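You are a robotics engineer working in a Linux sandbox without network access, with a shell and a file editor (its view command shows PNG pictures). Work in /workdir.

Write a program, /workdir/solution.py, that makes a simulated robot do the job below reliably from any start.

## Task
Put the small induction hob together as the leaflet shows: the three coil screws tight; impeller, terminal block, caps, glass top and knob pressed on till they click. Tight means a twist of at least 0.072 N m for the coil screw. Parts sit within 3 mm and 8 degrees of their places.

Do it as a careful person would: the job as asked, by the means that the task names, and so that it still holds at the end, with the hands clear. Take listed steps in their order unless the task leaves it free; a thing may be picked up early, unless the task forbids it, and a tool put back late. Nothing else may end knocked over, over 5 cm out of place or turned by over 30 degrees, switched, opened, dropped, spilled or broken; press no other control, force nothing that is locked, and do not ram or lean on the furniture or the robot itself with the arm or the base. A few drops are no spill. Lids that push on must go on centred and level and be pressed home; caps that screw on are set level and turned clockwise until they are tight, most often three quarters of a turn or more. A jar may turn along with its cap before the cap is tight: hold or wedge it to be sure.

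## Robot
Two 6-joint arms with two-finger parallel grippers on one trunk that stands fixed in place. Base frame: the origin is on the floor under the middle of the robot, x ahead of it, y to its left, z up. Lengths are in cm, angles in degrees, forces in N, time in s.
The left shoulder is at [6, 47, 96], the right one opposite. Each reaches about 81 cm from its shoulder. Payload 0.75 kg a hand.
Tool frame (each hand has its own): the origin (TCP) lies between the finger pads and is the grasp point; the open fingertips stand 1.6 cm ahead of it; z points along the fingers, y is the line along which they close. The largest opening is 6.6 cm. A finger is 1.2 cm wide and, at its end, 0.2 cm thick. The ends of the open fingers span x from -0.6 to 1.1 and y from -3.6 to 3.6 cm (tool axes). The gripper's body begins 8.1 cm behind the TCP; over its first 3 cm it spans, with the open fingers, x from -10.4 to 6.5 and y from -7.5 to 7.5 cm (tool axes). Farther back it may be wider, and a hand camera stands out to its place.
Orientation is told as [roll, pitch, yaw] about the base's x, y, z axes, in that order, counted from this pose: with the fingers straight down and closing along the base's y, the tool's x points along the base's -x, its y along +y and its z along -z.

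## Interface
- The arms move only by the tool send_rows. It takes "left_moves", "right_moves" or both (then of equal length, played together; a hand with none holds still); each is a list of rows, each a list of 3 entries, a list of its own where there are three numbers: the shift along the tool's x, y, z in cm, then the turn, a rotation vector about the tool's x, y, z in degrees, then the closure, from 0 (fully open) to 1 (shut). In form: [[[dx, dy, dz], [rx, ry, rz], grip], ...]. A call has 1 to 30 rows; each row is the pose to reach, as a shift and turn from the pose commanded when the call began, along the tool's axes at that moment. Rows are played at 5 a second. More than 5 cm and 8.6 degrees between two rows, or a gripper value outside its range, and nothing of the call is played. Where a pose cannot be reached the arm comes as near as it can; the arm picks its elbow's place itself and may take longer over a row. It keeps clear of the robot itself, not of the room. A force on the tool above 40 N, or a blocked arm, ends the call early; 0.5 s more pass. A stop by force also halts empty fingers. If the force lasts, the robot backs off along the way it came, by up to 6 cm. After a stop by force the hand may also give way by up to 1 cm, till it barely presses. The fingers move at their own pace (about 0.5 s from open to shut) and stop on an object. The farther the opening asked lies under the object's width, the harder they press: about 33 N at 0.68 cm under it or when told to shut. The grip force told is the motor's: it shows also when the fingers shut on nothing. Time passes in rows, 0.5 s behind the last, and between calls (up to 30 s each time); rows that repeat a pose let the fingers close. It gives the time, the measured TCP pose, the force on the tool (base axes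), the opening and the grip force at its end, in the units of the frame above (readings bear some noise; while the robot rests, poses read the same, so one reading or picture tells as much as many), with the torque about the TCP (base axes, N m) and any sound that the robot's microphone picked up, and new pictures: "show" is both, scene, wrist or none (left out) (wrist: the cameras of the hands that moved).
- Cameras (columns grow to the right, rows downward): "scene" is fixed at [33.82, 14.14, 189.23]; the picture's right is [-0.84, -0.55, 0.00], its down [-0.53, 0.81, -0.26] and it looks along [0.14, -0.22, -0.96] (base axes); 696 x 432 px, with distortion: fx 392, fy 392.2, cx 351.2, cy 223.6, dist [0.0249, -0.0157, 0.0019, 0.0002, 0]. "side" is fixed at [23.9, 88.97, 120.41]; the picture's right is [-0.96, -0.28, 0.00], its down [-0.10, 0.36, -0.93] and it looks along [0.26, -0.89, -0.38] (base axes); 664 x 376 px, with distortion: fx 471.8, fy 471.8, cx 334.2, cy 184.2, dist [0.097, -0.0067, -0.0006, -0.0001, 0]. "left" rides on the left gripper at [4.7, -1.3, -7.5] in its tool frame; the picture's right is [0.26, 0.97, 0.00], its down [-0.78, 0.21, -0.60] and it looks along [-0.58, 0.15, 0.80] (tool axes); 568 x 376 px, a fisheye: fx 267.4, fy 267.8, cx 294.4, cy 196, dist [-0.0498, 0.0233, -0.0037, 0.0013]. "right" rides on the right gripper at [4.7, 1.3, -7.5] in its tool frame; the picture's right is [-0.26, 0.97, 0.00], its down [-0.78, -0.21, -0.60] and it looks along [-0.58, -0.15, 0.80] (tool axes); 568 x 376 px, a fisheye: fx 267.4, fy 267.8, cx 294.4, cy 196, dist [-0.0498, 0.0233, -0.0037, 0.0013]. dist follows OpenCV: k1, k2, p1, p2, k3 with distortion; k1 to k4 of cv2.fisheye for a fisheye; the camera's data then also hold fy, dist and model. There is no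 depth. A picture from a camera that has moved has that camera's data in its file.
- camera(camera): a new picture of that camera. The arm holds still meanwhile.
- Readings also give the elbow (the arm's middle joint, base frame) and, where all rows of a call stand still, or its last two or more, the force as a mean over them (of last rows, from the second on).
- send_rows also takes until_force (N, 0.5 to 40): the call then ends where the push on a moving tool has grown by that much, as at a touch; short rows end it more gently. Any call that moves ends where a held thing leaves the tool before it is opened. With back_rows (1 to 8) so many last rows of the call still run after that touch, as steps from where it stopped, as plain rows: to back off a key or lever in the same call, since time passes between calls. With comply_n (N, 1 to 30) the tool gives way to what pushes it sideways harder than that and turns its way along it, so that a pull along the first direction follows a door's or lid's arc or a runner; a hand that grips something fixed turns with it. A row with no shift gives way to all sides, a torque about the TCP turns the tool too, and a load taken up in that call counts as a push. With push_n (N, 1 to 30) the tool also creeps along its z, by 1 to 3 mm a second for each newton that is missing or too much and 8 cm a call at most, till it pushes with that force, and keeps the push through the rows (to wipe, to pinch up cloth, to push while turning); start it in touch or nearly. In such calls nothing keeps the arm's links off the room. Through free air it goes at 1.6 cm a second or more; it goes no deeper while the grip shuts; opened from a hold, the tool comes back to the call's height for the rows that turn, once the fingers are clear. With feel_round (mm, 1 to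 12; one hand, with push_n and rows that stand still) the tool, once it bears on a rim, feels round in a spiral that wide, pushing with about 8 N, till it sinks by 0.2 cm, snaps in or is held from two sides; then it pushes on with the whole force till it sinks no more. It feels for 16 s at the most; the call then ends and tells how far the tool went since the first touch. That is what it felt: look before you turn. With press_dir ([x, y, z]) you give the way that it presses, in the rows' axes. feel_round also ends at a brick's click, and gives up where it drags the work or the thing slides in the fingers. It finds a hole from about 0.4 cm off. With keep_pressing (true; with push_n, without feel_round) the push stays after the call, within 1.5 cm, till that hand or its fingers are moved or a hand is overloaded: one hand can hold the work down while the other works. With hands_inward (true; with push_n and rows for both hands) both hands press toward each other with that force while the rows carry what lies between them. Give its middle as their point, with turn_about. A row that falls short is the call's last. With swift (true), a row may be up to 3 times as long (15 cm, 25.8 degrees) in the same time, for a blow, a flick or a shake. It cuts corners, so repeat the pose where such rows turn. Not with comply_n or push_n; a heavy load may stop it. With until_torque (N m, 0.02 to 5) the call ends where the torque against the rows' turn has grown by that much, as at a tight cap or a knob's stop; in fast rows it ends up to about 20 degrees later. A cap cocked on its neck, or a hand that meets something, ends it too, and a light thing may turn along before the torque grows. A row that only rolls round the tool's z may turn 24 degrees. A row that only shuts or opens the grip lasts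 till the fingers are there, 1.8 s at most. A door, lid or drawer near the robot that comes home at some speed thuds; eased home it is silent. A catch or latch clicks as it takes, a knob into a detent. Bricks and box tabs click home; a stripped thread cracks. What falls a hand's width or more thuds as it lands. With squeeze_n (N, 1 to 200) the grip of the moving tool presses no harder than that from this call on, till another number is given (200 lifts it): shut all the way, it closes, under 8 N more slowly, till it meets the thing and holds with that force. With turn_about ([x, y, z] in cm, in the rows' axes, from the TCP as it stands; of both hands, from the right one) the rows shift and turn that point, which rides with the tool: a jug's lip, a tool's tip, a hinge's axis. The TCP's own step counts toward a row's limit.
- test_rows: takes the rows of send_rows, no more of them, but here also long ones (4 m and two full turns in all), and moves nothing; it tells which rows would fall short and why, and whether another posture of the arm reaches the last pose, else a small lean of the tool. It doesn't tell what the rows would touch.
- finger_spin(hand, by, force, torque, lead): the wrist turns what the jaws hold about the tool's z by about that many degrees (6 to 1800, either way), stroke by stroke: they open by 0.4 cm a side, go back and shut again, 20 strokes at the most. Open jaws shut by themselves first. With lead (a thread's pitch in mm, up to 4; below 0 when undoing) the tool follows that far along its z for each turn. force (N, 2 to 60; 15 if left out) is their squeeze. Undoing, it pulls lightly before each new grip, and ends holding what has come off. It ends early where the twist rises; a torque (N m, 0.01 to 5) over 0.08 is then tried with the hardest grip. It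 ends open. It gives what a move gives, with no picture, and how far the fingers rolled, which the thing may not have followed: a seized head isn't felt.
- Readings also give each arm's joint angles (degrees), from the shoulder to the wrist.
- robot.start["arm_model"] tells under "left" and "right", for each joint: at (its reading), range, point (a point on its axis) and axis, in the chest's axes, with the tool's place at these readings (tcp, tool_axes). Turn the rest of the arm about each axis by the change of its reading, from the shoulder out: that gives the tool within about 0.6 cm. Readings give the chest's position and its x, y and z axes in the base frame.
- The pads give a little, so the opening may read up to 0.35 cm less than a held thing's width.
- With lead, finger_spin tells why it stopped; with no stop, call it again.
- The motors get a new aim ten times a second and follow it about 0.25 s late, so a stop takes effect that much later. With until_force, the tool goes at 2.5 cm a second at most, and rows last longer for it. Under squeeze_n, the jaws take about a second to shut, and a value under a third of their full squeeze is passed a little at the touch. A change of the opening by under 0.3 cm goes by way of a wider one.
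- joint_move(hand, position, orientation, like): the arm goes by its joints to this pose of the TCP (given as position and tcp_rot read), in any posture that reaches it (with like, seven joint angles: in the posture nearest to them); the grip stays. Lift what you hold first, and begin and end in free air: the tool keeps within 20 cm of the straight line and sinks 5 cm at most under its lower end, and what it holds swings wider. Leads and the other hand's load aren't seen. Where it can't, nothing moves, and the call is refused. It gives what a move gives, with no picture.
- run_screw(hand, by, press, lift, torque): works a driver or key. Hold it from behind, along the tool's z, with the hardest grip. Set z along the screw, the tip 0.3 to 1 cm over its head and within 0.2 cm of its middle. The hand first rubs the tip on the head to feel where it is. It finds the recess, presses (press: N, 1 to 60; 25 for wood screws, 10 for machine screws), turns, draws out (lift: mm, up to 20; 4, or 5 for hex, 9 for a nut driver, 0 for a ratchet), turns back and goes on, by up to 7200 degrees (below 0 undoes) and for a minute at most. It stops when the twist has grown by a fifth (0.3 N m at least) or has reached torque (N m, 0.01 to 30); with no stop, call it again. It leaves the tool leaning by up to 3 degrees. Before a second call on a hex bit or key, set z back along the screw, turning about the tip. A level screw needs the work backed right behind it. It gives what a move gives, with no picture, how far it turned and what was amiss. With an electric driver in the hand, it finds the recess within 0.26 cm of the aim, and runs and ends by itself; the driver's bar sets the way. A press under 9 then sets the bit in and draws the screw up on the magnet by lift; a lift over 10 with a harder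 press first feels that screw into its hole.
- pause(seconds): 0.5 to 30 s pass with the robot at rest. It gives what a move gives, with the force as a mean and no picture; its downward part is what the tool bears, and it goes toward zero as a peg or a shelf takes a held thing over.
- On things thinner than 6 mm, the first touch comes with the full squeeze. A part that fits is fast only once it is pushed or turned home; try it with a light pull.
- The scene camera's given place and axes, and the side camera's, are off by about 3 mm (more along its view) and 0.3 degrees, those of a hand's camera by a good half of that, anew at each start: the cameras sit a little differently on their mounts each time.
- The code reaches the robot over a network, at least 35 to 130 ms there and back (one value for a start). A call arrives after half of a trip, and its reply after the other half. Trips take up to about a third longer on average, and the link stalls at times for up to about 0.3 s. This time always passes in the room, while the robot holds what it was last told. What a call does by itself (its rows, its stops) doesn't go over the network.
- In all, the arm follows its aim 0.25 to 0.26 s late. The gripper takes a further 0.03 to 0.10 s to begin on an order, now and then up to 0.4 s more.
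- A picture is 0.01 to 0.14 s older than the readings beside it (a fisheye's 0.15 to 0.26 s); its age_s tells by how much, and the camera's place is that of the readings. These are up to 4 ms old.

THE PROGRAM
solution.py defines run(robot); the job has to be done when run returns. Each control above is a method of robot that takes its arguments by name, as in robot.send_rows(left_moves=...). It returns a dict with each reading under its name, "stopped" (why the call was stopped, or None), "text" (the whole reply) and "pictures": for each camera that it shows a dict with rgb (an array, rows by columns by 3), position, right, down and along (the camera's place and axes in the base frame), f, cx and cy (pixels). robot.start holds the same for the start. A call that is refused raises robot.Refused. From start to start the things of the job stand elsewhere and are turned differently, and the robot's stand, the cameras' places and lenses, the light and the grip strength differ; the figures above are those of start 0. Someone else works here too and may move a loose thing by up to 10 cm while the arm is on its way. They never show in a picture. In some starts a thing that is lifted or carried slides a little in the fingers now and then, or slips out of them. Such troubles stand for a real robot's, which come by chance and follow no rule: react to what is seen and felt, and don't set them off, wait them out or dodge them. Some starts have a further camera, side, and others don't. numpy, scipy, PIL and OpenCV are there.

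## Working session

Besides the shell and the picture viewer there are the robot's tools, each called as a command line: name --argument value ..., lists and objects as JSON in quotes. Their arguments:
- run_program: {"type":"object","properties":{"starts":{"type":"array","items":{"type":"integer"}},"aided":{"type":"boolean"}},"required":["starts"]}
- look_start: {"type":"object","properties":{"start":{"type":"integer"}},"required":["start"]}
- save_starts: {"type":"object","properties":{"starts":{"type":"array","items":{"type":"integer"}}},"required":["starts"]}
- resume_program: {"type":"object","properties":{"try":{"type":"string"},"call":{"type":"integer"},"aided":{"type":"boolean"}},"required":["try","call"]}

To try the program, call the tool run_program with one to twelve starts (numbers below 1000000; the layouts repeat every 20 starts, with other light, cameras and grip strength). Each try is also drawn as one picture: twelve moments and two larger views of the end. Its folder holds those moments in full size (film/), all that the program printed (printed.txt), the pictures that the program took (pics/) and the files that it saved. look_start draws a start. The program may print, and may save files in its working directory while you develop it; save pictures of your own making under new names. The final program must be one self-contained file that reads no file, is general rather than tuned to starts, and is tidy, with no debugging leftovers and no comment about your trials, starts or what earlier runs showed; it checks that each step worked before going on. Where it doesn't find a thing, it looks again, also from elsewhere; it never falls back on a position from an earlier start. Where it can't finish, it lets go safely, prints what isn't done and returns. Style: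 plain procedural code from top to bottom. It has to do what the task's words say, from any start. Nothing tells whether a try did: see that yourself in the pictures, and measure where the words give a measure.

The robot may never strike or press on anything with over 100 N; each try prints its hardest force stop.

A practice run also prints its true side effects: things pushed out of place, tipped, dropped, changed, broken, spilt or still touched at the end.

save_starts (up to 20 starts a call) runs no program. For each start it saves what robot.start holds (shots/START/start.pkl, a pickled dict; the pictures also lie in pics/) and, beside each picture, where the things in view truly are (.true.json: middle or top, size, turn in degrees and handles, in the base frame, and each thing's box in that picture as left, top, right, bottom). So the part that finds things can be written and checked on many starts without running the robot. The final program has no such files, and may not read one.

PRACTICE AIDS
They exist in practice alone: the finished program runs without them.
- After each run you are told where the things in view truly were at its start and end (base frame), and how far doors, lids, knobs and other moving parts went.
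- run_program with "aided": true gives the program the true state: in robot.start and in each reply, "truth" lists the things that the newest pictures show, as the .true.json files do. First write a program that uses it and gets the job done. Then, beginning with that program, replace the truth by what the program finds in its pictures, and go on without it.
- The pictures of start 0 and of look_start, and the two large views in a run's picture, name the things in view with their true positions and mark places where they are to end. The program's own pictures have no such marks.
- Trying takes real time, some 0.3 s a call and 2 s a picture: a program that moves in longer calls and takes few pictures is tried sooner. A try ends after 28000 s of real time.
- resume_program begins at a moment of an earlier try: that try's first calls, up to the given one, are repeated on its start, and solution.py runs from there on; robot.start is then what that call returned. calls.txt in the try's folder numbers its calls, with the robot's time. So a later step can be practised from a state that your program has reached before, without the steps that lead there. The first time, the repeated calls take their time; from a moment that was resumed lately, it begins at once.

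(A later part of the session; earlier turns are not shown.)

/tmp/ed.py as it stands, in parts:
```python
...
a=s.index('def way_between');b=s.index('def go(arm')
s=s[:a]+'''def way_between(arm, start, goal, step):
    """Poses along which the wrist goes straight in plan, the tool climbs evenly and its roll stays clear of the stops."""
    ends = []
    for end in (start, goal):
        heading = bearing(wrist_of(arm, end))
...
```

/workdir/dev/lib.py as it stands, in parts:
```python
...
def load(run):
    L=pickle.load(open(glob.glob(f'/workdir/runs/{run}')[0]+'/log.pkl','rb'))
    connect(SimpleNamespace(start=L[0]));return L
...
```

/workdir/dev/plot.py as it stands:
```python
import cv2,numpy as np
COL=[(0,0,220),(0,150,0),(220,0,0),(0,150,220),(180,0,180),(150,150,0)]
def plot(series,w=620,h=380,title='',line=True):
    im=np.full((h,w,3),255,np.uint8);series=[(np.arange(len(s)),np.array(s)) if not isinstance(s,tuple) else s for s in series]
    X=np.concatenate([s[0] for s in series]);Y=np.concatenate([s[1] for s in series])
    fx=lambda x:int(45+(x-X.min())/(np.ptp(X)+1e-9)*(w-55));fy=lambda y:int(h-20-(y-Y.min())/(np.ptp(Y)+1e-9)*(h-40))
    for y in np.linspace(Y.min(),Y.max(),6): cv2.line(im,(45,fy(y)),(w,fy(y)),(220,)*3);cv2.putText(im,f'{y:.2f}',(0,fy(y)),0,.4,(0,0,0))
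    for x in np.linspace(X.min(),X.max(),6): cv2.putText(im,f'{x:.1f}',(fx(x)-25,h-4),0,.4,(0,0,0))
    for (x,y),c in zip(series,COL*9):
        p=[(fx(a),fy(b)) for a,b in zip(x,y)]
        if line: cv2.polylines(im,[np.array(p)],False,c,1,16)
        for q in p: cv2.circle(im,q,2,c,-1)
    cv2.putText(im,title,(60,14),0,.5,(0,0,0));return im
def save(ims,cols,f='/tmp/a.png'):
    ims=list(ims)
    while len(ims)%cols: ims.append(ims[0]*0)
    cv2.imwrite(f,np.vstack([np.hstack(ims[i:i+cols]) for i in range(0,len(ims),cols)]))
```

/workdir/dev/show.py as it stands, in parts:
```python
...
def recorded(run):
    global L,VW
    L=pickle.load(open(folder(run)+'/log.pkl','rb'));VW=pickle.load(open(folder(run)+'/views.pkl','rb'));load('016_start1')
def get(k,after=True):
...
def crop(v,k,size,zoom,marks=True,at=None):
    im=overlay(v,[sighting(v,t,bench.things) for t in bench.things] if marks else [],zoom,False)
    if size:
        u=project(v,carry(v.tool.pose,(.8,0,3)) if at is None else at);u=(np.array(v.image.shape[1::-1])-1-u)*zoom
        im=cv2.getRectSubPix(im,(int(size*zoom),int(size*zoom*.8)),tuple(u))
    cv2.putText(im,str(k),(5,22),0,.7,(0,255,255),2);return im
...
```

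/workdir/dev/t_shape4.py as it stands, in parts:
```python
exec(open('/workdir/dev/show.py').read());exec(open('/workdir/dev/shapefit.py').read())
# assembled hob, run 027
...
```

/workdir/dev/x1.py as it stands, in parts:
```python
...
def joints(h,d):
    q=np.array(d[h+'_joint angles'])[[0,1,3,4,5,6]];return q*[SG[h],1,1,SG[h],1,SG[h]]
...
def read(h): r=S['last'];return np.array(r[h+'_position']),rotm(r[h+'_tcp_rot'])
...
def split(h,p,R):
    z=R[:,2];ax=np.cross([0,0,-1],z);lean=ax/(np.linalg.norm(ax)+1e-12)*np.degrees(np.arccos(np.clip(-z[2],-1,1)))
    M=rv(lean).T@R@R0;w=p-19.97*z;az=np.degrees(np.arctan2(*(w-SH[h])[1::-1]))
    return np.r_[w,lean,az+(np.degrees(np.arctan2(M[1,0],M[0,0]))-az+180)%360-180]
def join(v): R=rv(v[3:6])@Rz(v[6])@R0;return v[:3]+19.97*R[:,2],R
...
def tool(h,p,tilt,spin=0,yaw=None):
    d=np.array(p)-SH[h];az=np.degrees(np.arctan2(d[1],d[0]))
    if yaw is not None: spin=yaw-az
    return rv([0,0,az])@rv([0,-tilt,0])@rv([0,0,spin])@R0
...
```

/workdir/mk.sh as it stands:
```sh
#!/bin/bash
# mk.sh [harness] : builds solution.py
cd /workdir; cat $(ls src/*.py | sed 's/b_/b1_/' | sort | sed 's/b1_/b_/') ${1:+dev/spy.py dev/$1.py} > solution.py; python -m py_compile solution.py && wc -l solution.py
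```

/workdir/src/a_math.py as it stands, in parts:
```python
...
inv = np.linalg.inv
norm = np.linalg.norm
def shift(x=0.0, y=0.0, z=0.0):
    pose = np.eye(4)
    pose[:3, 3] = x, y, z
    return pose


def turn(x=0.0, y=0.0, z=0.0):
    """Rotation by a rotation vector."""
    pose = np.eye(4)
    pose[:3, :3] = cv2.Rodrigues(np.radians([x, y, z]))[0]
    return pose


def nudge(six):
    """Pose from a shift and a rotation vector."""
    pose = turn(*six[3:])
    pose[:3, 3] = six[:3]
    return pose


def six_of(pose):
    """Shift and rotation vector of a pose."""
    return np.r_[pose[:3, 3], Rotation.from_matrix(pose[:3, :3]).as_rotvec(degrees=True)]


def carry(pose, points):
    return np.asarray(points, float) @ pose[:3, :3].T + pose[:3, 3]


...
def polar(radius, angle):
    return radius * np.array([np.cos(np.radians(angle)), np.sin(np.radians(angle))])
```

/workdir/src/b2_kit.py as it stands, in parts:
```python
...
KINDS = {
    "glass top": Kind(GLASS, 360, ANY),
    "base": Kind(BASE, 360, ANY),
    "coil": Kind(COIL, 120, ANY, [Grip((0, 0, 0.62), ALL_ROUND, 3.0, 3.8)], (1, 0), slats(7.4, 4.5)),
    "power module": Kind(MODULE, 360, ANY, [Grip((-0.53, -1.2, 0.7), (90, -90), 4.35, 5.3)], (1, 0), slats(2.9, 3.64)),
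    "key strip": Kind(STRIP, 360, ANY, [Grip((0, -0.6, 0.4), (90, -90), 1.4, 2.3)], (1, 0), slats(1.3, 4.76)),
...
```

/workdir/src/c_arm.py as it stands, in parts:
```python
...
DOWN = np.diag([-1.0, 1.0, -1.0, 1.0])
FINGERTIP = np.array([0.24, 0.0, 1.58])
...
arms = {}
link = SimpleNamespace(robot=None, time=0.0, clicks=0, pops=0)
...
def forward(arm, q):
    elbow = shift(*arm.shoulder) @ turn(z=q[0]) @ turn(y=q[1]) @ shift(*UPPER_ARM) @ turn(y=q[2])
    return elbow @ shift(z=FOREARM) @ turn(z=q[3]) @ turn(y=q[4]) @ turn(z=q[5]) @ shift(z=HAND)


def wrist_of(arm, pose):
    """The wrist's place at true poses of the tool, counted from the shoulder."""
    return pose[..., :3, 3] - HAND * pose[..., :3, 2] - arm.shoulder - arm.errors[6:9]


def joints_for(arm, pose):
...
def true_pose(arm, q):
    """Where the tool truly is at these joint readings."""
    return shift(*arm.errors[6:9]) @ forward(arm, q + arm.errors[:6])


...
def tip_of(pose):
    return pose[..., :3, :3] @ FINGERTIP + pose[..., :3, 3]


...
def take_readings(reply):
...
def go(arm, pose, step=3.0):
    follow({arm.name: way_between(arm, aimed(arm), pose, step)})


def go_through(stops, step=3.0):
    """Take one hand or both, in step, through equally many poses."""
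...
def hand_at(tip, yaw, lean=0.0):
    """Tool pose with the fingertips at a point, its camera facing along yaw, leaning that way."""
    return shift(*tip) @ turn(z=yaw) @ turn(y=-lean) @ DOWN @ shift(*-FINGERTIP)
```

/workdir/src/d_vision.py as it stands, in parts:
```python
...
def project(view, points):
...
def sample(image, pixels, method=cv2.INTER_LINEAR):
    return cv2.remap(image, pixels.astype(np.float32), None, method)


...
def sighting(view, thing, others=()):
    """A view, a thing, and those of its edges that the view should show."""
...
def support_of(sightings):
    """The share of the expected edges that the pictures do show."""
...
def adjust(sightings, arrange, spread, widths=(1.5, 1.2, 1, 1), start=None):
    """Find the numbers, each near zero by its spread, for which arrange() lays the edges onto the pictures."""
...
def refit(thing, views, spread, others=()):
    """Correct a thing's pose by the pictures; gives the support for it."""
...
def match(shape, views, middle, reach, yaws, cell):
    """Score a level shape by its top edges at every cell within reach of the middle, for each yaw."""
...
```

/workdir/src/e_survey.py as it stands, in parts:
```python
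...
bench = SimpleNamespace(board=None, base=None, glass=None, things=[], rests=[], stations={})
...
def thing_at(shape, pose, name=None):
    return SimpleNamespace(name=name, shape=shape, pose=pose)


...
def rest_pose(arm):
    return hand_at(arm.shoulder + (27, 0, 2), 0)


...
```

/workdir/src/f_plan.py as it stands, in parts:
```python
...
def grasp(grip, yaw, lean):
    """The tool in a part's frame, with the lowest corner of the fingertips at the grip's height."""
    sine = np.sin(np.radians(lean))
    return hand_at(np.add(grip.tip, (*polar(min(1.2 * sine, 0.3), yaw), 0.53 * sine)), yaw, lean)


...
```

```bash
cd /workdir && cat > dev/sum.py <<'EOF'
# sum.py RUN:start : one line per part
import sys,glob,re
f=sorted(glob.glob('/workdir/runs/'+sys.argv[1].replace(':','_start')))[0]
num=lambda s:[float(x) for x in re.findall(r'-?\d+\.?\d*',s)]
F=lambda v:','.join(f'{x:.2f}'.replace('0.','.') for x in v)
out=''
for l in open(f+'/notes.txt'):
    m=re.match(r'(\d+) c(\d+) v(-?\d+) (.*)',l)
    if not m: continue
    t,c,v,s=m.groups();n=num(s)
    if s.startswith('----'): out+=f'\n{t} v{v} '+' '.join(w[:5] for w in s.split()[1:]);st=0
    elif s.startswith('closed'): out+=' g'+F(n[:3])
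    elif s.startswith('in hand'): out+=' h'+F(n[:1])
    elif s.startswith('lowered'): out+=' L'+F(n[1:4])+f' F{n[6]:.0f}'
    elif s.startswith('press') and n[-1]==1: out+=f' P{n[0]:.0f}'
    elif s.startswith('refit'): out+=' r'+F([n[0],max(map(abs,n[1:4]))])
    elif s.startswith('confirm') and (n[0]<.6 or max(map(abs,n[1:3]))>.25): out+=' C'+F(n[:3])
    elif s.startswith('STATE'): out+=f' [{s.split()[1]} c{c}]'
    elif s.startswith(('DOUBT','SETBACK')): out+=' '+s
print(out)
EOF
python dev/sum.py 043:19; grep STATE runs/043_start19/notes.txt | tail -1; grep stations runs/043_start19/notes.txt
```

```text
 [t1 c56] [t2 c69]
256 v33 termi block right 0 0.81 r.83,.04 g-.06,-.02,-.11 h.79 h.78 L.22,.27,1.11 F1 h.80 h.79 L.00,.06,.08 F13 C.91,-.26,-.23 r.85,.10 [t3 c173]
368 v43 fan frame right 20 3.35 r.79,.05 g.06,.02,-.07 h.64 h.67 L.04,.09,.05 F5 r.75,.03 [t4 c241]
409 v47 air baffl right 14 1.33 r.88,.07 g-.04,-.00,-.04 h.68 h.78 L.19,.04,.01 F7 r.92,.02 [t5 c268]
444 v51 impel right 0 0.08 r.91,.04 g.06,.03,.06 h.57 h.58 L.08,.03,-.03 F10 r.89,.10 [t6 c295]
479 v55 power modul right 30 4.13 r.76,.07 g-.00,-.07,-.09 h.71 h.72 L.11,.01,-.00 F4 r.65,.10 [t7 c322]
582 v65 key strip left 14 1.31 r.88,.04 g-.02,.05,.05 h.80 h.80 L.26,-.13,1.40 F2 h.81 h.80 L.24,-.18,1.41 F0 h.80 h.81 L.15,-.20,1.11 F3 h.80 h.80 L.08,-.16,.01 F6 r.88,.06 [t8 c419]
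644 v75 cap left 0 0.0 r.92,.02 g.07,-.02,.08 h.72 h.75 L.07,-.05,.09 F9 P4 r.94,.02 [t9 c449]
678 v79 cap left 14 2.16 r.93,.02 g.03,.07,-.05 h.70 h.60 L.37,-.33,1.72 F2 h.69 h.66 L.06,-.02,.60 F3 h.69 h.64 L-.18,-.02,.03 F14 r.89,.05 [t10 c501]
788 v91 cap left 14 0.69 r.93,.04 g.04,-.04,-.04 h.67 h.74 L.28,-.09,1.47 F2 h.71 h.78 L-.03,.03,.26 F11 P4 r.88,.05 [t11 c573]
832 v97 cap left 0 0.08 r.94,.01 g.06,-.06,-.05 h.73 h.85 L.18,-.07,-.06 F8 P4 r.84,.05 [t12 c601]
888 v103 sprin right 0 0.07 r.76,.02 g-.01,.02,.05 h.74 h.81 L.09,.11,-.14 F10 r.79,.02 [t13 c644]
926 v107 sprin right 8 0.2 r.76,.11 g.02,.08,-.10 h.71 h.72 L-.05,-.02,-.04 F7 r.75,.06 [t14 c671]
960 v111 coil right 35 4.86 r.75,.09 g.04,.01,-.02 h.72 h.73 L.20,.15,1.24 F0 h.74 h.74 L.04,-.00,.01 F4 r.76,.07 [t15 c710]
1005 v117 screw right 14 1.01 r.79,.09 g.07,-.04,-.08 h.49 h.49 L.04,.05,-.01 F6 r.80,.04 [t16 c736]
1139 v129 screw right 8 0.43 r.80,.04 g-.05,.03,-.03 h.46 h.45 L.05,.07,.05 F10 r.74,.01 [t17 c827]
1174 v133 screw right 14 0.97 r.73,.11 g.04,-.04,-.04 h.52 h.46 L.01,-.05,.01 F8 r.27,.08 DOUBT the screw does not sit right [t18 c852] L-.01,-.18,.20 F18 L.01,-.27,-.09 F8 L.02,-.29,-.19 F7 L.10,-.01,-.03 F7 L.12,-.19,-.07 F9 L.23,-.08,.20 F9 L.03,-.32,-.07 F8 L.03,-.02,-.29 F7 L.13,-.49,-.14 F12 L.11,-.14,-.07 F9 L-.11,-.09,.31 F1 [t19 c1036] L.02,-.08,.14 F14 L.30,-.10,-.64 F7 L-.02,-.26,-.63 F7 L.03,.02,-.49 F8 [t20 c1144] L.13,.03,.13 F12 L.23,-.01,.07 F6 L-.08,.09,-.80 F8 L-.01,.02,.37 F8 L.18,-.13,.13 F9
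1646 c1144 v164 STATE t20 21:31:40 cpu 106
153 c69 v25 stations [ 57. -3. 180.] [ 55. -2. -90.] [ 55. -2. -90.] [ 55. -2. -90.] [ 55. -2. -90.] [60. 9. -0.] [60. 9. -0.] [60. 9. -0.] [54. 7. 90.] [54. 7. 90.] [54. -1. 90.] [54. -1. 90.] [54. -1. 90.] [54. -1. 90.] [ 55. -5. -90.] [ 55. -5. -90.] [ 57. 7. 180.] [ 54. 7. -90.] [57. 9. -0.] [ 55. -5. -90.] [ 55. -5. -90.]
```

```bash
cd /workdir && python dev/sum.py 043:15 | tail -8; grep -A40 "STATE t9" runs/043_start15/notes.txt | cut -c1-110 | head -24
```

```text
239 v31 termi block right 0 0.78 r.87,.01 g-.03,-.04,-.09 h.81 h.82 L.32,.31,1.21 F3 h.82 h.80 L.05,.11,.82 F8 h.81 h.81 L.16,.17,1.03 F8 h.82 h.83 L-.07,-.10,.03 F15 r.86,.08 [t3 c183]
370 v45 fan frame right 20 2.57 r.83,.07 g.08,.04,.15 h.70 h.69 L.05,.10,.04 F10 r.73,.04 [t4 c247]
408 v49 air baffl right 14 1.21 r.89,.03 g.05,.02,.03 h.76 h.76 L.19,.05,1.12 F8 h.71 h.83 L.13,.03,.03 F7 r.92,.03 [t5 c284]
454 v55 impel right 0 0.0 r.90,.02 g-.06,-.04,-.12 h.74 h.67 L-.01,-.03,.08 F7 r.90,.08 [t6 c312]
490 v59 power modul right 25 3.65 r.76,.02 g.08,.03,.04 h.71 h.72 L.13,.02,-.05 F10 r.71,.10 [t7 c342]
594 v69 key strip left 14 1.16 r.87,.09 g.16,-.09,.26 h.81 h.79 L.20,-.13,.99 F10 h.81 h.80 L.17,-.10,1.00 F8 h.82 h.83 L.28,-.21,1.07 F9 h.81 h.80 L.22,-.24,1.13 F4 h.82 h.84 L.26,-.01,.05 F7 r.83,.07 [t8 c454]
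670 v81 cap left 0 0.04 r.91,.01 g-.10,-.01,.06 h.68 h.66 L.09,.03,-.09 F10 r.92,.03 [t9 c482]
703 v85 cap left 14 1.51 r.90,.04 g.08,-.01,-.08 h.29 h.41 L-.04,.15,-.17 F11 h.28 h.31 L-.03,.11,-.30 F12 h.29 h.32 L-.20,.07,-.29 F11 h.29 h.31 L.19,-.30,.05 F7 h.38 h.32 L.14,.02,-.32 F5 h.35 h.30 L.08,-.18,-.05 F5 L-.21,-.00,-.24 F17
703 c482 v85 STATE t9 21:12:06 cpu 80
703 c482 v85 ---- cap left 14 1.51
708 c484 v86 refit cap 0.9 [ 0. -0.04 -0. -0. -0. 0. ]
713 c490 v86 at grasp [-0.05 0.01 -0.14] [ 3.2 -1.6 -2.6]
714 c491 v86 closed [ 0.08 -0.01 -0.08] 1.02
721 c494 v87 in hand 0.29 [ 0.2 -0.01 0.04 -0.01 0.05 -0. ]
721 c494 v87 confirm base 0.69 [0.08 0.02 0.03 0.15 0.13 0.09]
724 c496 v88 in hand 0.41 [ 0. -0.01 0.02 -0.01 0.21 -0. ]
724 c496 v88 confirm base 0.69 [0.01 0.01 0.05 0.2 0.13 0.03]
731 c505 v88 lowered -0.8 [-0.04 0.15 -0.17] [-12.4 13.6 11. ]
732 c506 v88 press 4 [46.22 1.09 79.45] [-2.3 3.6 20.2] 0
733 c507 v88 press 9 [46.23 1.11 79.45] [-4.1 5.1 24.1] 0
734 c508 v88 press 14 [46.24 1.11 79.44] [-8.1 9.6 30.1] 0
735 c509 v88 press 19 [46.25 1.11 79.43] [-6.3 7.3 33.6] 0
735 c509 v88 seated [ 0.04 0.18 -0.29]
738 c511 v89 in hand 0.28 [-0.01 -0.01 0.02 -0. 0.14 -0. ]
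738 c511 v89 confirm base 0.68 [ 0.03 -0.04 0.05 0.1 0.12 -0.04]
740 c513 v90 in hand 0.31 [-0.03 -0. 0.01 -0.01 0.03 -0. ]
740 c513 v90 confirm base 0.69 [-0.02 0.01 0.06 0.14 0.18 -0.04]
747 c522 v90 lowered -0.8 [-0.03 0.11 -0.3 ] [-11.9 13.5 11.5]
748 c523 v90 press 4 [46.2 1.08 79.45] [-3.1 4.4 16.4] 0
749 c524 v90 press 9 [46.21 1.08 79.44] [-6.1 7.9 22.9] 0
750 c525 v90 press 14 [46.23 1.08 79.44] [-13.5 13.1 28. ] 0
751 c526 v90 press 19 [46.24 1.08 79.42] [-3. 3.3 36.4] 0
```

```bash
cd /workdir && grep -E "lowered" runs/043_start15/notes.txt | head -9 | cut -c1-60 | tail -2; cat > dev/joints.py <<'EOF'
# joints.py RUN hand from to
exec(open('/workdir/dev/show.py').read())
recorded(sys.argv[1]);h=sys.argv[2];get(len(VW)-1);q0=c0=None
F=lambda v:' '.join(f'{x:.2f}'.replace('0.','.') for x in v)
for i in range(int(sys.argv[3]),min(int(sys.argv[4])+1,len(L))):
    take_readings(L[i]);a=arms[h]
    if L[i]['cmd'][h] is None: continue
    c=joints_for(a,L[i]['cmd'][h]);J=[0,1,2,3,4]
    if q0 is not None: print(i,'dq',F((a.q-q0)[J]),'| dc',F((c-c0)[J]),'| lead',F((c-a.q)[J]),'| tip',F(tip_of(a.pose)),'miss',F(tip_of(a.pose)-tip_of(true_pose(a,L[i]['aim'][h]))))
    q0,c0=a.q,c
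EOF
python dev/joints.py 043:15 left 390 412
```

```text
485 c308 v58 lowered -0.5 [-0.01 -0.03 0.08] [-4. -3.2 7.2]
521 c338 v62 lowered -0.8 [ 0.13 0.02 -0.05] [-7.9 -6. 10.5]
391 dq .05 .90 1.57 -.75 -2.50 | dc .20 1.08 .75 -.50 -1.82 | lead .19 -.47 -.48 -.03 .02 | tip 39.27 -2.32 78.39 miss -.14 .11 -.28
392 dq .02 .19 .03 .03 -.82 | dc -.05 .22 -.21 .09 -.87 | lead .13 -.44 -.72 .03 -.03 | tip 39.45 -2.47 78.23 miss .05 -.04 .05
393 dq -.04 .34 .04 -.00 -.83 | dc .01 .64 .04 -.24 -.46 | lead .17 -.15 -.73 -.20 .34 | tip 39.55 -2.61 77.91 miss .15 -.18 .33
394 dq -.00 1.10 -.08 .07 .24 | dc -.05 .68 .04 .01 -.24 | lead .13 -.56 -.61 -.27 -.13 | tip 39.32 -2.29 76.79 miss -.08 .15 -.29
395 dq .02 .24 -.08 -.35 -.16 | dc .00 .26 -.07 -.10 -.47 | lead .11 -.54 -.60 -.01 -.45 | tip 39.27 -2.36 76.60 miss -.14 .07 -.07
396 dq -.01 -.13 -.06 .23 -.28 | dc .02 -1.99 -.07 .25 -.18 | lead .14 -2.40 -.61 .01 -.35 | tip 39.43 -2.45 76.77 miss .03 -.02 .09
397 dq .06 -.15 .03 -.02 -.27 | dc .00 .00 .00 .00 .00 | lead .09 -2.25 -.64 .02 -.09 | tip 39.56 -2.52 76.93 miss .16 -.09 .26
398 dq .01 -2.26 -1.66 .37 4.20 | dc -.06 -2.63 -1.53 .41 4.02 | lead .01 -2.61 -.50 .06 -.27 | tip 39.57 -2.55 79.94 miss .17 -.12 .27
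399 dq 12.82 -1.14 11.28 -1.89 .97 | dc 12.90 -8.31 12.41 -2.29 .65 | lead .10 -.79 .62 -.34 -.59 | tip 46.41 8.13 83.94 miss .34 .02 .09
400 dq .01 .01 .05 -.01 -.05 | dc .00 .00 .00 .00 .00 | lead .09 -.80 .58 -.34 -.54 | tip 46.41 8.14 83.91 miss .34 .03 .06
401 dq -.13 .57 2.71 -.38 -3.46 | dc -.26 .78 2.66 -.57 -3.65 | lead -.04 -.59 .53 -.53 -.72 | tip 46.09 8.25 82.07 miss .06 .02 .16
402 dq -.01 .00 .04 -.01 -.04 | dc .00 .00 .00 .00 .00 | lead -.03 -.59 .49 -.52 -.68 | tip 46.08 8.25 82.05 miss .05 .02 .14
403 dq .03 .37 .03 -.24 -.29 | dc .09 .47 -.76 -.15 -.18 | lead .03 -.49 -.31 -.43 -.57 | tip 46.06 8.22 81.70 miss .04 .02 .09
404 dq .02 .60 -.13 -.43 -.18 | dc .02 .50 .02 -.13 -.29 | lead .03 -.59 -.16 -.14 -.69 | tip 45.99 8.14 81.22 miss -.03 -.06 .01
405 dq -.01 .17 .19 .00 -.81 | dc -.00 .42 -.00 -.04 -.30 | lead .04 -.33 -.35 -.18 -.17 | tip 46.13 8.07 8.99 miss .10 -.13 .19
406 dq .09 .22 -.14 .00 -.11 | dc .01 .32 .02 -.04 -.25 | lead -.04 -.24 -.20 -.22 -.31 | tip 46.24 8.10 8.86 miss .21 -.11 .35
407 dq -.01 -.03 .19 -.08 -.26 | dc -.00 .33 -.02 -.02 -.22 | lead -.04 .13 -.41 -.17 -.27 | tip 46.23 8.08 8.81 miss .20 -.12 .61
408 dq -.02 -2.21 -1.39 .65 3.51 | dc -.12 -4.87 -1.31 .85 3.54 | lead -.14 -2.53 -.32 .04 -.25 | tip 46.24 8.12 83.50 miss .22 -.08 .19
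409 dq .01 .04 -.15 -.01 .16 | dc .00 .00 .00 .00 .00 | lead -.15 -2.57 -.18 .05 -.41 | tip 46.25 8.11 83.54 miss .23 -.09 .23
410 dq -.10 .24 2.89 -.37 -3.35 | dc -.02 2.76 2.71 -.84 -2.98 | lead -.07 -.05 -.36 -.42 -.04 | tip 45.89 8.32 81.92 miss -.15 .11 .03
411 dq .00 -.01 .06 -.01 -.05 | dc .00 .00 .00 .00 .00 | lead -.08 -.04 -.42 -.41 .01 | tip 45.88 8.33 81.90 miss -.16 .12 .01
412 dq .05 .69 -.04 -.11 -.05 | dc .10 .15 .11 -.11 -.96 | lead -.02 -.57 -.28 -.42 -.89 | tip 45.79 8.42 81.26 miss -.23 .22 -.35
```

```bash
cd /workdir && python dev/show.py 043:15 3 180 2 86 87n 88 
```

```text
(no output)
```

View /tmp/a.png

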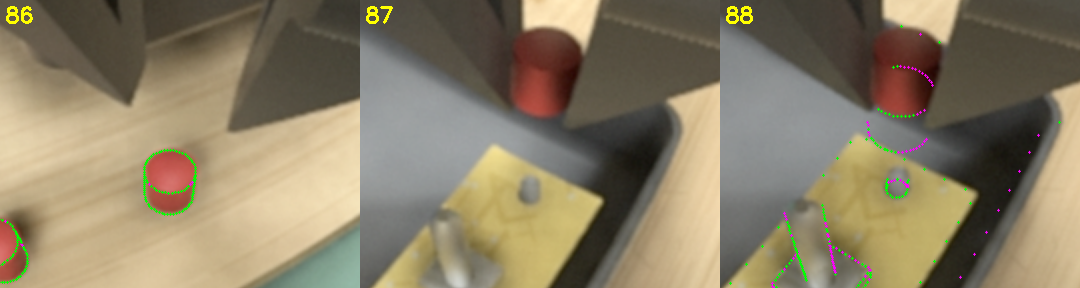

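```bash
cd /workdir && grep -h -A3 -- "---- cap" runs/043_*/notes.txt | grep -E "cap l|closed" | cut -d' ' -f4- | tr '\n' ' ' | sed 's/---- cap left//g; s/closed//g'; cat > /tmp/j.py <<'EOF'
exec(open('/workdir/dev/lib.py').read())
rows=[]
for run in('042_start1','042_start10','043_start13','043_start15','043_start19'):
  L=load(run)
  for h in arms:
    a=arms[h];H=[]
    for i,d in enumerate(L):
        if d['cmd'].get(h) is None: H=[];continue
        take_readings(d);C=d['cmd'][h];c=joints_for(a,C);r=norm(wrist_of(a,a.pose));H.append((c,a.q,C,a.force[2]))
        if len(H)>2 and r>52:
            (c0,q0,C0,f0),(c1,q1,C1,f1),(c2,q2,C2,f2)=H[-3:]
            if .1<(q1-q0)[1]<1.2 and .1<(q2-q1)[1]<1.2 and f2<4.5 and abs(c2-c1)[2]<.3:
                e=lambda C:np.r_[C[:3,3],Rotation.from_matrix((C@DOWN)[:3,:3]).as_euler('xyz',degrees=True)]
                rows.append(np.r_[(c2-q2)-(c1-q1),e(C1),e(C2),c2-c1,six_of(inv(C1)@C2),q2-q1,r])
R=np.array(rows);np.save('/tmp/R.npy',R);print(len(R),R[:,:6].std(0));print(np.corrcoef(R[:,:6].T)[1])
for k,n in enumerate('x y z roll pitch yaw'.split()):
    out=[]
    for p in(.1,.2,.25,.5,1):
        X=np.c_[np.sin(R[:,12+k]*2*np.pi/p)-np.sin(R[:,6+k]*2*np.pi/p),np.cos(R[:,12+k]*2*np.pi/p)-np.cos(R[:,6+k]*2*np.pi/p)];y=R[:,1]-R[:,1].mean()
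        out.append(1-((y-X@np.linalg.lstsq(X,y,rcond=None)[0])**2).sum()/(y@y))
    print(n,np.array(out))
print('row rounding',[round(np.corrcoef(R[:,1],R[:,24+k]-R[:,24+k].round(1))[0,1],2) for k in range(3)],'dc',[round(np.corrcoef(R[:,1],R[:,18+k])[0,1],2) for k in range(6)])
EOF
python /tmp/j.py
```

```text
 0 0.0  [-0.12 0.11 0.02] 1.13  14 2.12  [ 0.01 -0.06 0.11] 1.13  14 0.66  [ 0.02 -0.06 0.06] 1.08  0 0.05  [ 0.08 -0.03 -0.05] 1.06  0 0.04  [-0.1 -0.01 0.06] 1.08  14 1.51  [ 0.08 -0.01 -0.08] 1.02  0 0.0  [ 0.07 -0.02 0.08] 1.12  14 2.16  [ 0.03 0.07 -0.05] 1.12  14 0.69  [ 0.04 -0.04 -0.04] 1.09  0 0.08  [ 0.06 -0.06 -0.05] 1.02 313 [ 0.17  0.25  0.19  0.17  0.26 18.27]
[ 0.25  1.   -0.27 -0.01  0.31  0.16]
x [0.02 0.01 0.02 0.01 0.01]
y [0.01 0.04 0.01 0.   0.02]
z [0.03 0.01 0.   0.   0.02]
roll [0.02 0.   0.01 0.   0.05]
pitch [0.   0.01 0.01 0.02 0.03]
yaw [0.   0.01 0.02 0.01 0.  ]
row rounding [np.float64(0.03), np.float64(-0.07), np.float64(-0.06)] dc [np.float64(-0.24), np.float64(0.74), np.float64(-0.01), np.float64(0.22), np.float64(-0.16), np.float64(-0.33)]
```

```bash
cd /workdir && cat > dev/x6.py <<'EOF'
RESUME=None
def send(arm,cs,nd=2):
    steps=[six_of(inv(arm.command)@forward(arm,c)).round(nd) for c in cs];arm.command=arm.command@nudge(steps[-1])
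    take_readings(link.robot.send_rows(right_moves=[[s[:3].tolist(),s[3:].tolist(),0] for s in steps]))
def main():
    arm=arms['right'];go(arms['left'],rest_pose(arms['left']));R=[]
    g=hand_at((0,0,88),40,14);w=wrist_of(arm,g);g=shift(*polar(56,25)-w[:2])@g
    for name,d,rep in(('sh',(0,.3,0,0,0,0),1),('wr',(0,0,0,0,-.3,0),1),('both',(0,.3,0,0,-.3,0),1),('both3',(0,.3,0,0,-.3,0),4),('ramp',(0,.3,0,0,-.3,0),-4),('el',(0,.15,.3,0,-.45,0),1)):
        go_through({'right':[shift(z=6)@g,g]});c=joints_for(arm,arm.command);c[2]=arm.q[2]-.45;send(arm,[c]);M=[]
        for i in range(12):
            cs=[c+d]*rep if rep>0 else [c+np.multiply(d,k/4) for k in(1,2,3,4)]
            c=c+d;q=arm.q;send(arm,cs);q1=arm.q
            if name=='both': take_readings(link.robot.pause(seconds=2))
            M.append(np.r_[q1-q,arm.q-q1])
        R.append((name,np.array(M)))
    pickle.dump(R,open('res.pkl','wb'))
EOF
./mk.sh x6
```

```text
2024 solution.py
```

run_program --starts '[15]' --aided true

```text
start 15: the program ran to its end; ended at 129 s after 99 calls; force stops 0; side effects: none; picture: runs/044_start15/film.png
truly, at the start (base frame, cm): cooling fan frame middle [69.8, -41.5, 76.0], turned -90.0 degrees; green power module middle [49.8, -23.5, 77.1], turned -90.0 degrees; key and display strip middle [39.8, -1.5, 78.1], turned -90.0 degrees; touch key spring middle [52.8, -34.5, 76.0], turned -90.0 degrees; touch key spring middle [52.8, -39.0, 76.0], turned -90.0 degrees; air baffle middle [46.8, -41.5, 76.3], turned -90.0 degrees; induction coil middle [65.4, -25.5, 76.8], turned -90.0 degrees; sensor holder middle [52.8, -43.5, 75.9], turned -90.0 degrees; heat sensor middle [40.8, -32.5, 76.0], turned -90.0 degrees; fan impeller middle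 [60.3, -41.5, 75.9], turned -90.0 degrees; red retaining cap middle [39.8, 15.0, 75.8], turned -90.0 degrees; red retaining cap middle [39.8, 19.4, 75.8], turned -90.0 degrees; red retaining cap middle [39.8, 23.8, 75.8], turned -90.0 degrees; red retaining cap middle [39.8, 28.2, 75.8], turned -90.0 degrees; mains terminal block middle [46.8, -34.0, 76.0], turned -90.0 degrees; coil screw middle [40.8, -17.5, 75.8], turned -90.0 degrees
truly, at the end (base frame, cm): cooling fan frame middle [69.8, -41.5, 76.0], turned -90.0 degrees; green power module middle [49.8, -23.5, 77.1], turned -90.0 degrees; key and display strip middle [39.8, -1.5, 78.1], turned -90.0 degrees; air baffle middle [46.8, -41.5, 76.3], turned -90.0 degrees; induction coil middle [65.4, -25.5, 76.8], turned -90.0 degrees; sensor holder middle [52.8, -43.5, 75.9], turned -90.0 degrees; heat sensor middle [40.8, -32.5, 76.0], turned -90.0 degrees; fan impeller middle [60.3, -41.5, 75.9], turned -90.0 degrees; red retaining cap middle [39.8, 15.0, 75.8], turned -90.0 degrees; red retaining cap middle [39.8, 19.4, 75.8], turned -90.0 degrees; red retaining cap middle [39.8, 23.8, 75.8], turned -90.0 degrees; red retaining cap middle [39.8, 28.2, 75.8], turned -90.0 degrees; mains terminal block middle [46.8, -34.0, 76.0], turned -90.0 degrees; coil screw middle [40.8, -21.5, 75.8], turned -90.0 degrees; coil screw middle [40.8, -25.5, 75.8], turned -90.0 degrees; glass hob top middle [59.0, 27.5, 76.5], turned -90.0 degrees
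```

```bash
cd /workdir && cat > /tmp/r.py <<'EOF'
import pickle,glob,sys
F=lambda v:' '.join(f'{100*x:.0f}' for x in v)
for n,M in pickle.load(open(glob.glob(f'runs/{sys.argv[1]}*/res.pkl')[0],'rb')):
    print(n)
    for j in (1,2,4)+((7,8,10) if abs(M[:,6:]).max()>0 else ()): print('  ',j,F(M[:,j]))
EOF
python /tmp/r.py 044
```

```text
sh
   1 42 -1 31 39 -1 95 -2 18 28 93 8 1
   2 7 54 -9 -6 15 -55 16 8 -12 -58 -9 27
   4 15 -44 32 -0 -23 51 -55 7 7 89 -31 -29
wr
   1 -0 -5 3 2 -3 3 -7 3 5 -5 7 -4
   2 -2 21 -9 -39 8 -7 11 -5 20 -18 -12 9
   4 -17 -102 15 -26 -47 4 -33 -48 -67 23 -63 -5
both
   1 23 26 6 30 9 30 14 23 16 10 39 26
   2 3 -25 28 -14 16 -12 -0 6 20 3 -21 -3
   4 -26 -11 -44 -7 -37 -17 -45 -29 -23 -44 -28 -43
   7 1 5 6 18 6 4 5 3 12 5 -1 6
   8 -2 -2 -3 -15 -3 -1 8 9 -16 3 21 6
   10 -8 -15 -3 9 -3 -4 -13 -12 14 2 -11 -2
both3
   1 -4 1 22 25 28 14 35 23 20 40 47 21
   2 17 53 -3 -1 12 32 -1 -15 28 2 13 -4
   4 -64 -55 -22 -24 -49 -47 -12 -39 -48 -23 -19 -27
ramp
   1 50 23 55 26 28 38 19 39 22 17 79 12
   2 -17 16 -54 -1 18 -37 32 3 -6 8 -22 -14
   4 20 -38 -1 -46 -34 -33 -41 -33 -15 -44 3 -7
el
   1 -4 11 3 25 27 9 18 11 -9 11 7 11
   2 11 -10 34 0 8 55 27 63 26 50 31 59
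   4 -7 -51 -59 -26 -44 -55 -45 -52 -38 -49 -50 -59
```

```bash
cd /workdir && cat > /tmp/j.py <<'EOF'
exec(open('/workdir/dev/lib.py').read())
L=load('044_start15');a=arms['right'];D=[];J=[]
for d in L:
    take_readings(d);j=np.delete(d['right_joint angles'],2);J.append(j);D.append(a.q-j)
D=np.array(D);J=np.array(J);print(D[5:].mean(0),D[5:].std(0))
F=lambda v:' '.join(f'{100*x:.0f}' for x in v)
for j in(1,2,4): print(j,F(np.diff(J[5:18,j])),'|',F(np.diff(J[19:32,j])))
EOF
python /tmp/j.py
```

```text
[ 0.02 -0.01  0.03  0.01 -0.06  0.04] [0.03 0.05 0.09 0.04 0.07 0.05]
1 40 0 30 40 0 90 10 20 10 100 10 0 | 0 0 0 0 0 0 0 0 0 0 0 0
2 0 50 -10 0 0 -40 10 0 10 -60 -10 30 | 0 0 10 -40 0 0 0 0 30 -30 0 0
4 20 -30 20 0 -20 40 -40 10 -10 90 -30 -30 | -20 -80 0 -30 -30 -10 -20 -50 -70 20 -70 0
```

```bash
cd /workdir && cat > /tmp/h.py <<'EOF'
exec(open('/workdir/dev/show.py').read())
recorded('043:15')
def wide(k,name,lean,yaw=0):
    v=get(k);part=thing_at(KINDS[name].shape,None,name);held=inv(grasp(KINDS[name].grips[0],yaw,lean));pivot=shift(*FINGERTIP-(0,0,.4))
    for s in ((.15,.03,.08,.3,1,.01),(.5,.03,.4,.3,6,.01),(.2,.03,.2,.3,6,.01)):
        def arrange(n): part.pose=v.tool.pose@pivot@nudge(n)@inv(pivot)@held
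        arrange(np.zeros(6));S=[sighting(v,part)];n=adjust(S,arrange,s);print(k,round(support_of([sighting(v,part)]),2),n)
        if s[0]>.2: held=inv(v.tool.pose)@part.pose
    return v,part
wide(82,'cap',0)
ims=[]
for k in(87,88):
    v,p=wide(k,'cap',14);bench.things=[bench.base,p];ims.append(crop(v,k,280,2))
save(ims,2)
for i in range(489,495): print(L[i]['time'],L[i]['left_finger_gap'],L[i]['left_gripper_force'])
EOF
python /tmp/h.py
```

```text
82 0.21 [ 0.04 -0.    0.02 -0.   -0.    0.  ]
82 0.31 [ 0.93 -0.04  0.8  -0.   -1.49 -0.  ]
82 0.41 [ 0.   -0.03  0.09  0.02 -2.76 -0.  ]
87 0.28 [ 0.2  -0.01  0.04 -0.    0.09 -0.  ]
87 0.72 [-0.27  0.   -0.61 -0.    4.08  0.  ]
87 0.73 [ 0.03 -0.   -0.04 -0.01  0.49  0.  ]
88 0.42 [ 0.21 -0.    0.04 -0.    0.21 -0.  ]
88 0.65 [-0.27 -0.   -0.62  0.    4.39 -0.  ]
88 0.67 [ 0.03 -0.   -0.05 -0.01  0.58  0.  ]
712.5 1.86 0.2
713.3 1.86 0.1
714.5 1.02 32.9
716.4 1.02 33.2
720.6 1.02 32.9
721.4 1.02 32.9
```

View /tmp/a.png

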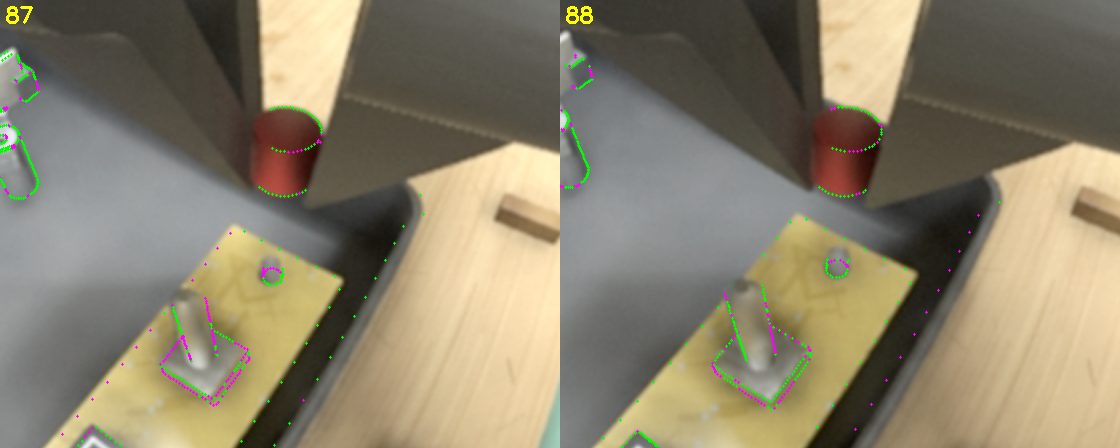

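```bash
cd /workdir && cat > dev/t_rim.py <<'EOF'
exec(open('/workdir/dev/show.py').read())
us=np.arange(-1.2,1.2,.02);zs=np.arange(5.6,3.2,-.02);A=np.zeros((8,len(zs),len(us)));N=np.zeros(8)
for run in('043:19','043:13'):
  recorded(run)
  for k in range(26,len(VW)):
    if VW[k]['hand'] is None or L[VW[k]['i']][VW[k]['hand']+'_gripper_force']>3: continue
    v=get(k);b=bench.base;inner=thing_at(b.shape[1:],b.pose)
    if len(sighting(v,inner)[2])<400: continue
    if refit(inner,[v],(.2,.2,.06,.15,.15,.6))<.65: continue
    for side in range(4):
      depth,half=(12,14.5) if side%2 else (14.5,12)
      for m,ts in enumerate((np.linspace(-4,4,17),np.r_[np.linspace(-half+2,-half+5.5,8),np.linspace(half-5.5,half-2,8)])):
        T=inner.pose@turn(z=90*side);acc=0;n=0
        for t in ts:
            c=carry(T,(depth,t,4.6))
            if norm(c-v.pose[:3,3])>22 or sample(v.free,project(v,carry(T,[[(depth-.8,t,4.6),(depth+.8,t,4.6)]]))).min()<.9: continue
            P=np.stack(np.broadcast_arrays(depth+us[None],t,zs[:,None]),-1);acc=acc+np.log(sample(v.image,project(v,carry(T,P)),cv2.INTER_CUBIC).mean(-1)+.1);n+=1
        if n>3:
            g=np.hypot(*np.gradient(acc/n));A[side+4*m]+=(g/g.max())**3;N[side+4*m]+=1
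print(N);ims=[]
for a in A:
    im=cv2.cvtColor(cv2.resize((255*a/a.max()).astype(np.uint8),None,fx=2,fy=2),8)
    for i in range(20,240,50): im[i,::4]=(0,0,255);im[::4,i]=(0,0,255)
    ims.append(im)
save(ims,4)
EOF
python dev/t_rim.py
```

```text
[29. 22. 35. 36. 35. 25. 36. 42.]/workdir/dev/t_rim.py:17: RuntimeWarning: invalid value encountered in log
  P=np.stack(np.broadcast_arrays(depth+us[None],t,zs[:,None]),-1);acc=acc+np.log(sample(v.image,project(v,carry(T,P)),cv2.INTER_CUBIC).mean(-1)+.1);n+=1
/workdir/dev/t_rim.py:22: RuntimeWarning: invalid value encountered in cast
  im=cv2.cvtColor(cv2.resize((255*a/a.max()).astype(np.uint8),None,fx=2,fy=2),8)
```

View /tmp/a.png

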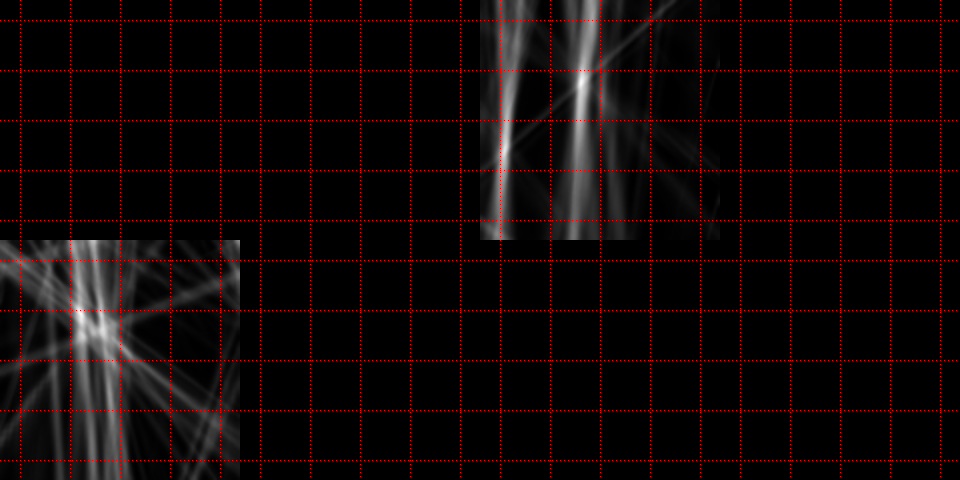

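```bash
cd /workdir && sed -i 's/\.mean(-1)+\.1)/.mean(-1).clip(0)+.1)/' dev/t_rim.py && python dev/t_rim.py
```

```text
[29. 22. 35. 36. 35. 25. 36. 42.]
```

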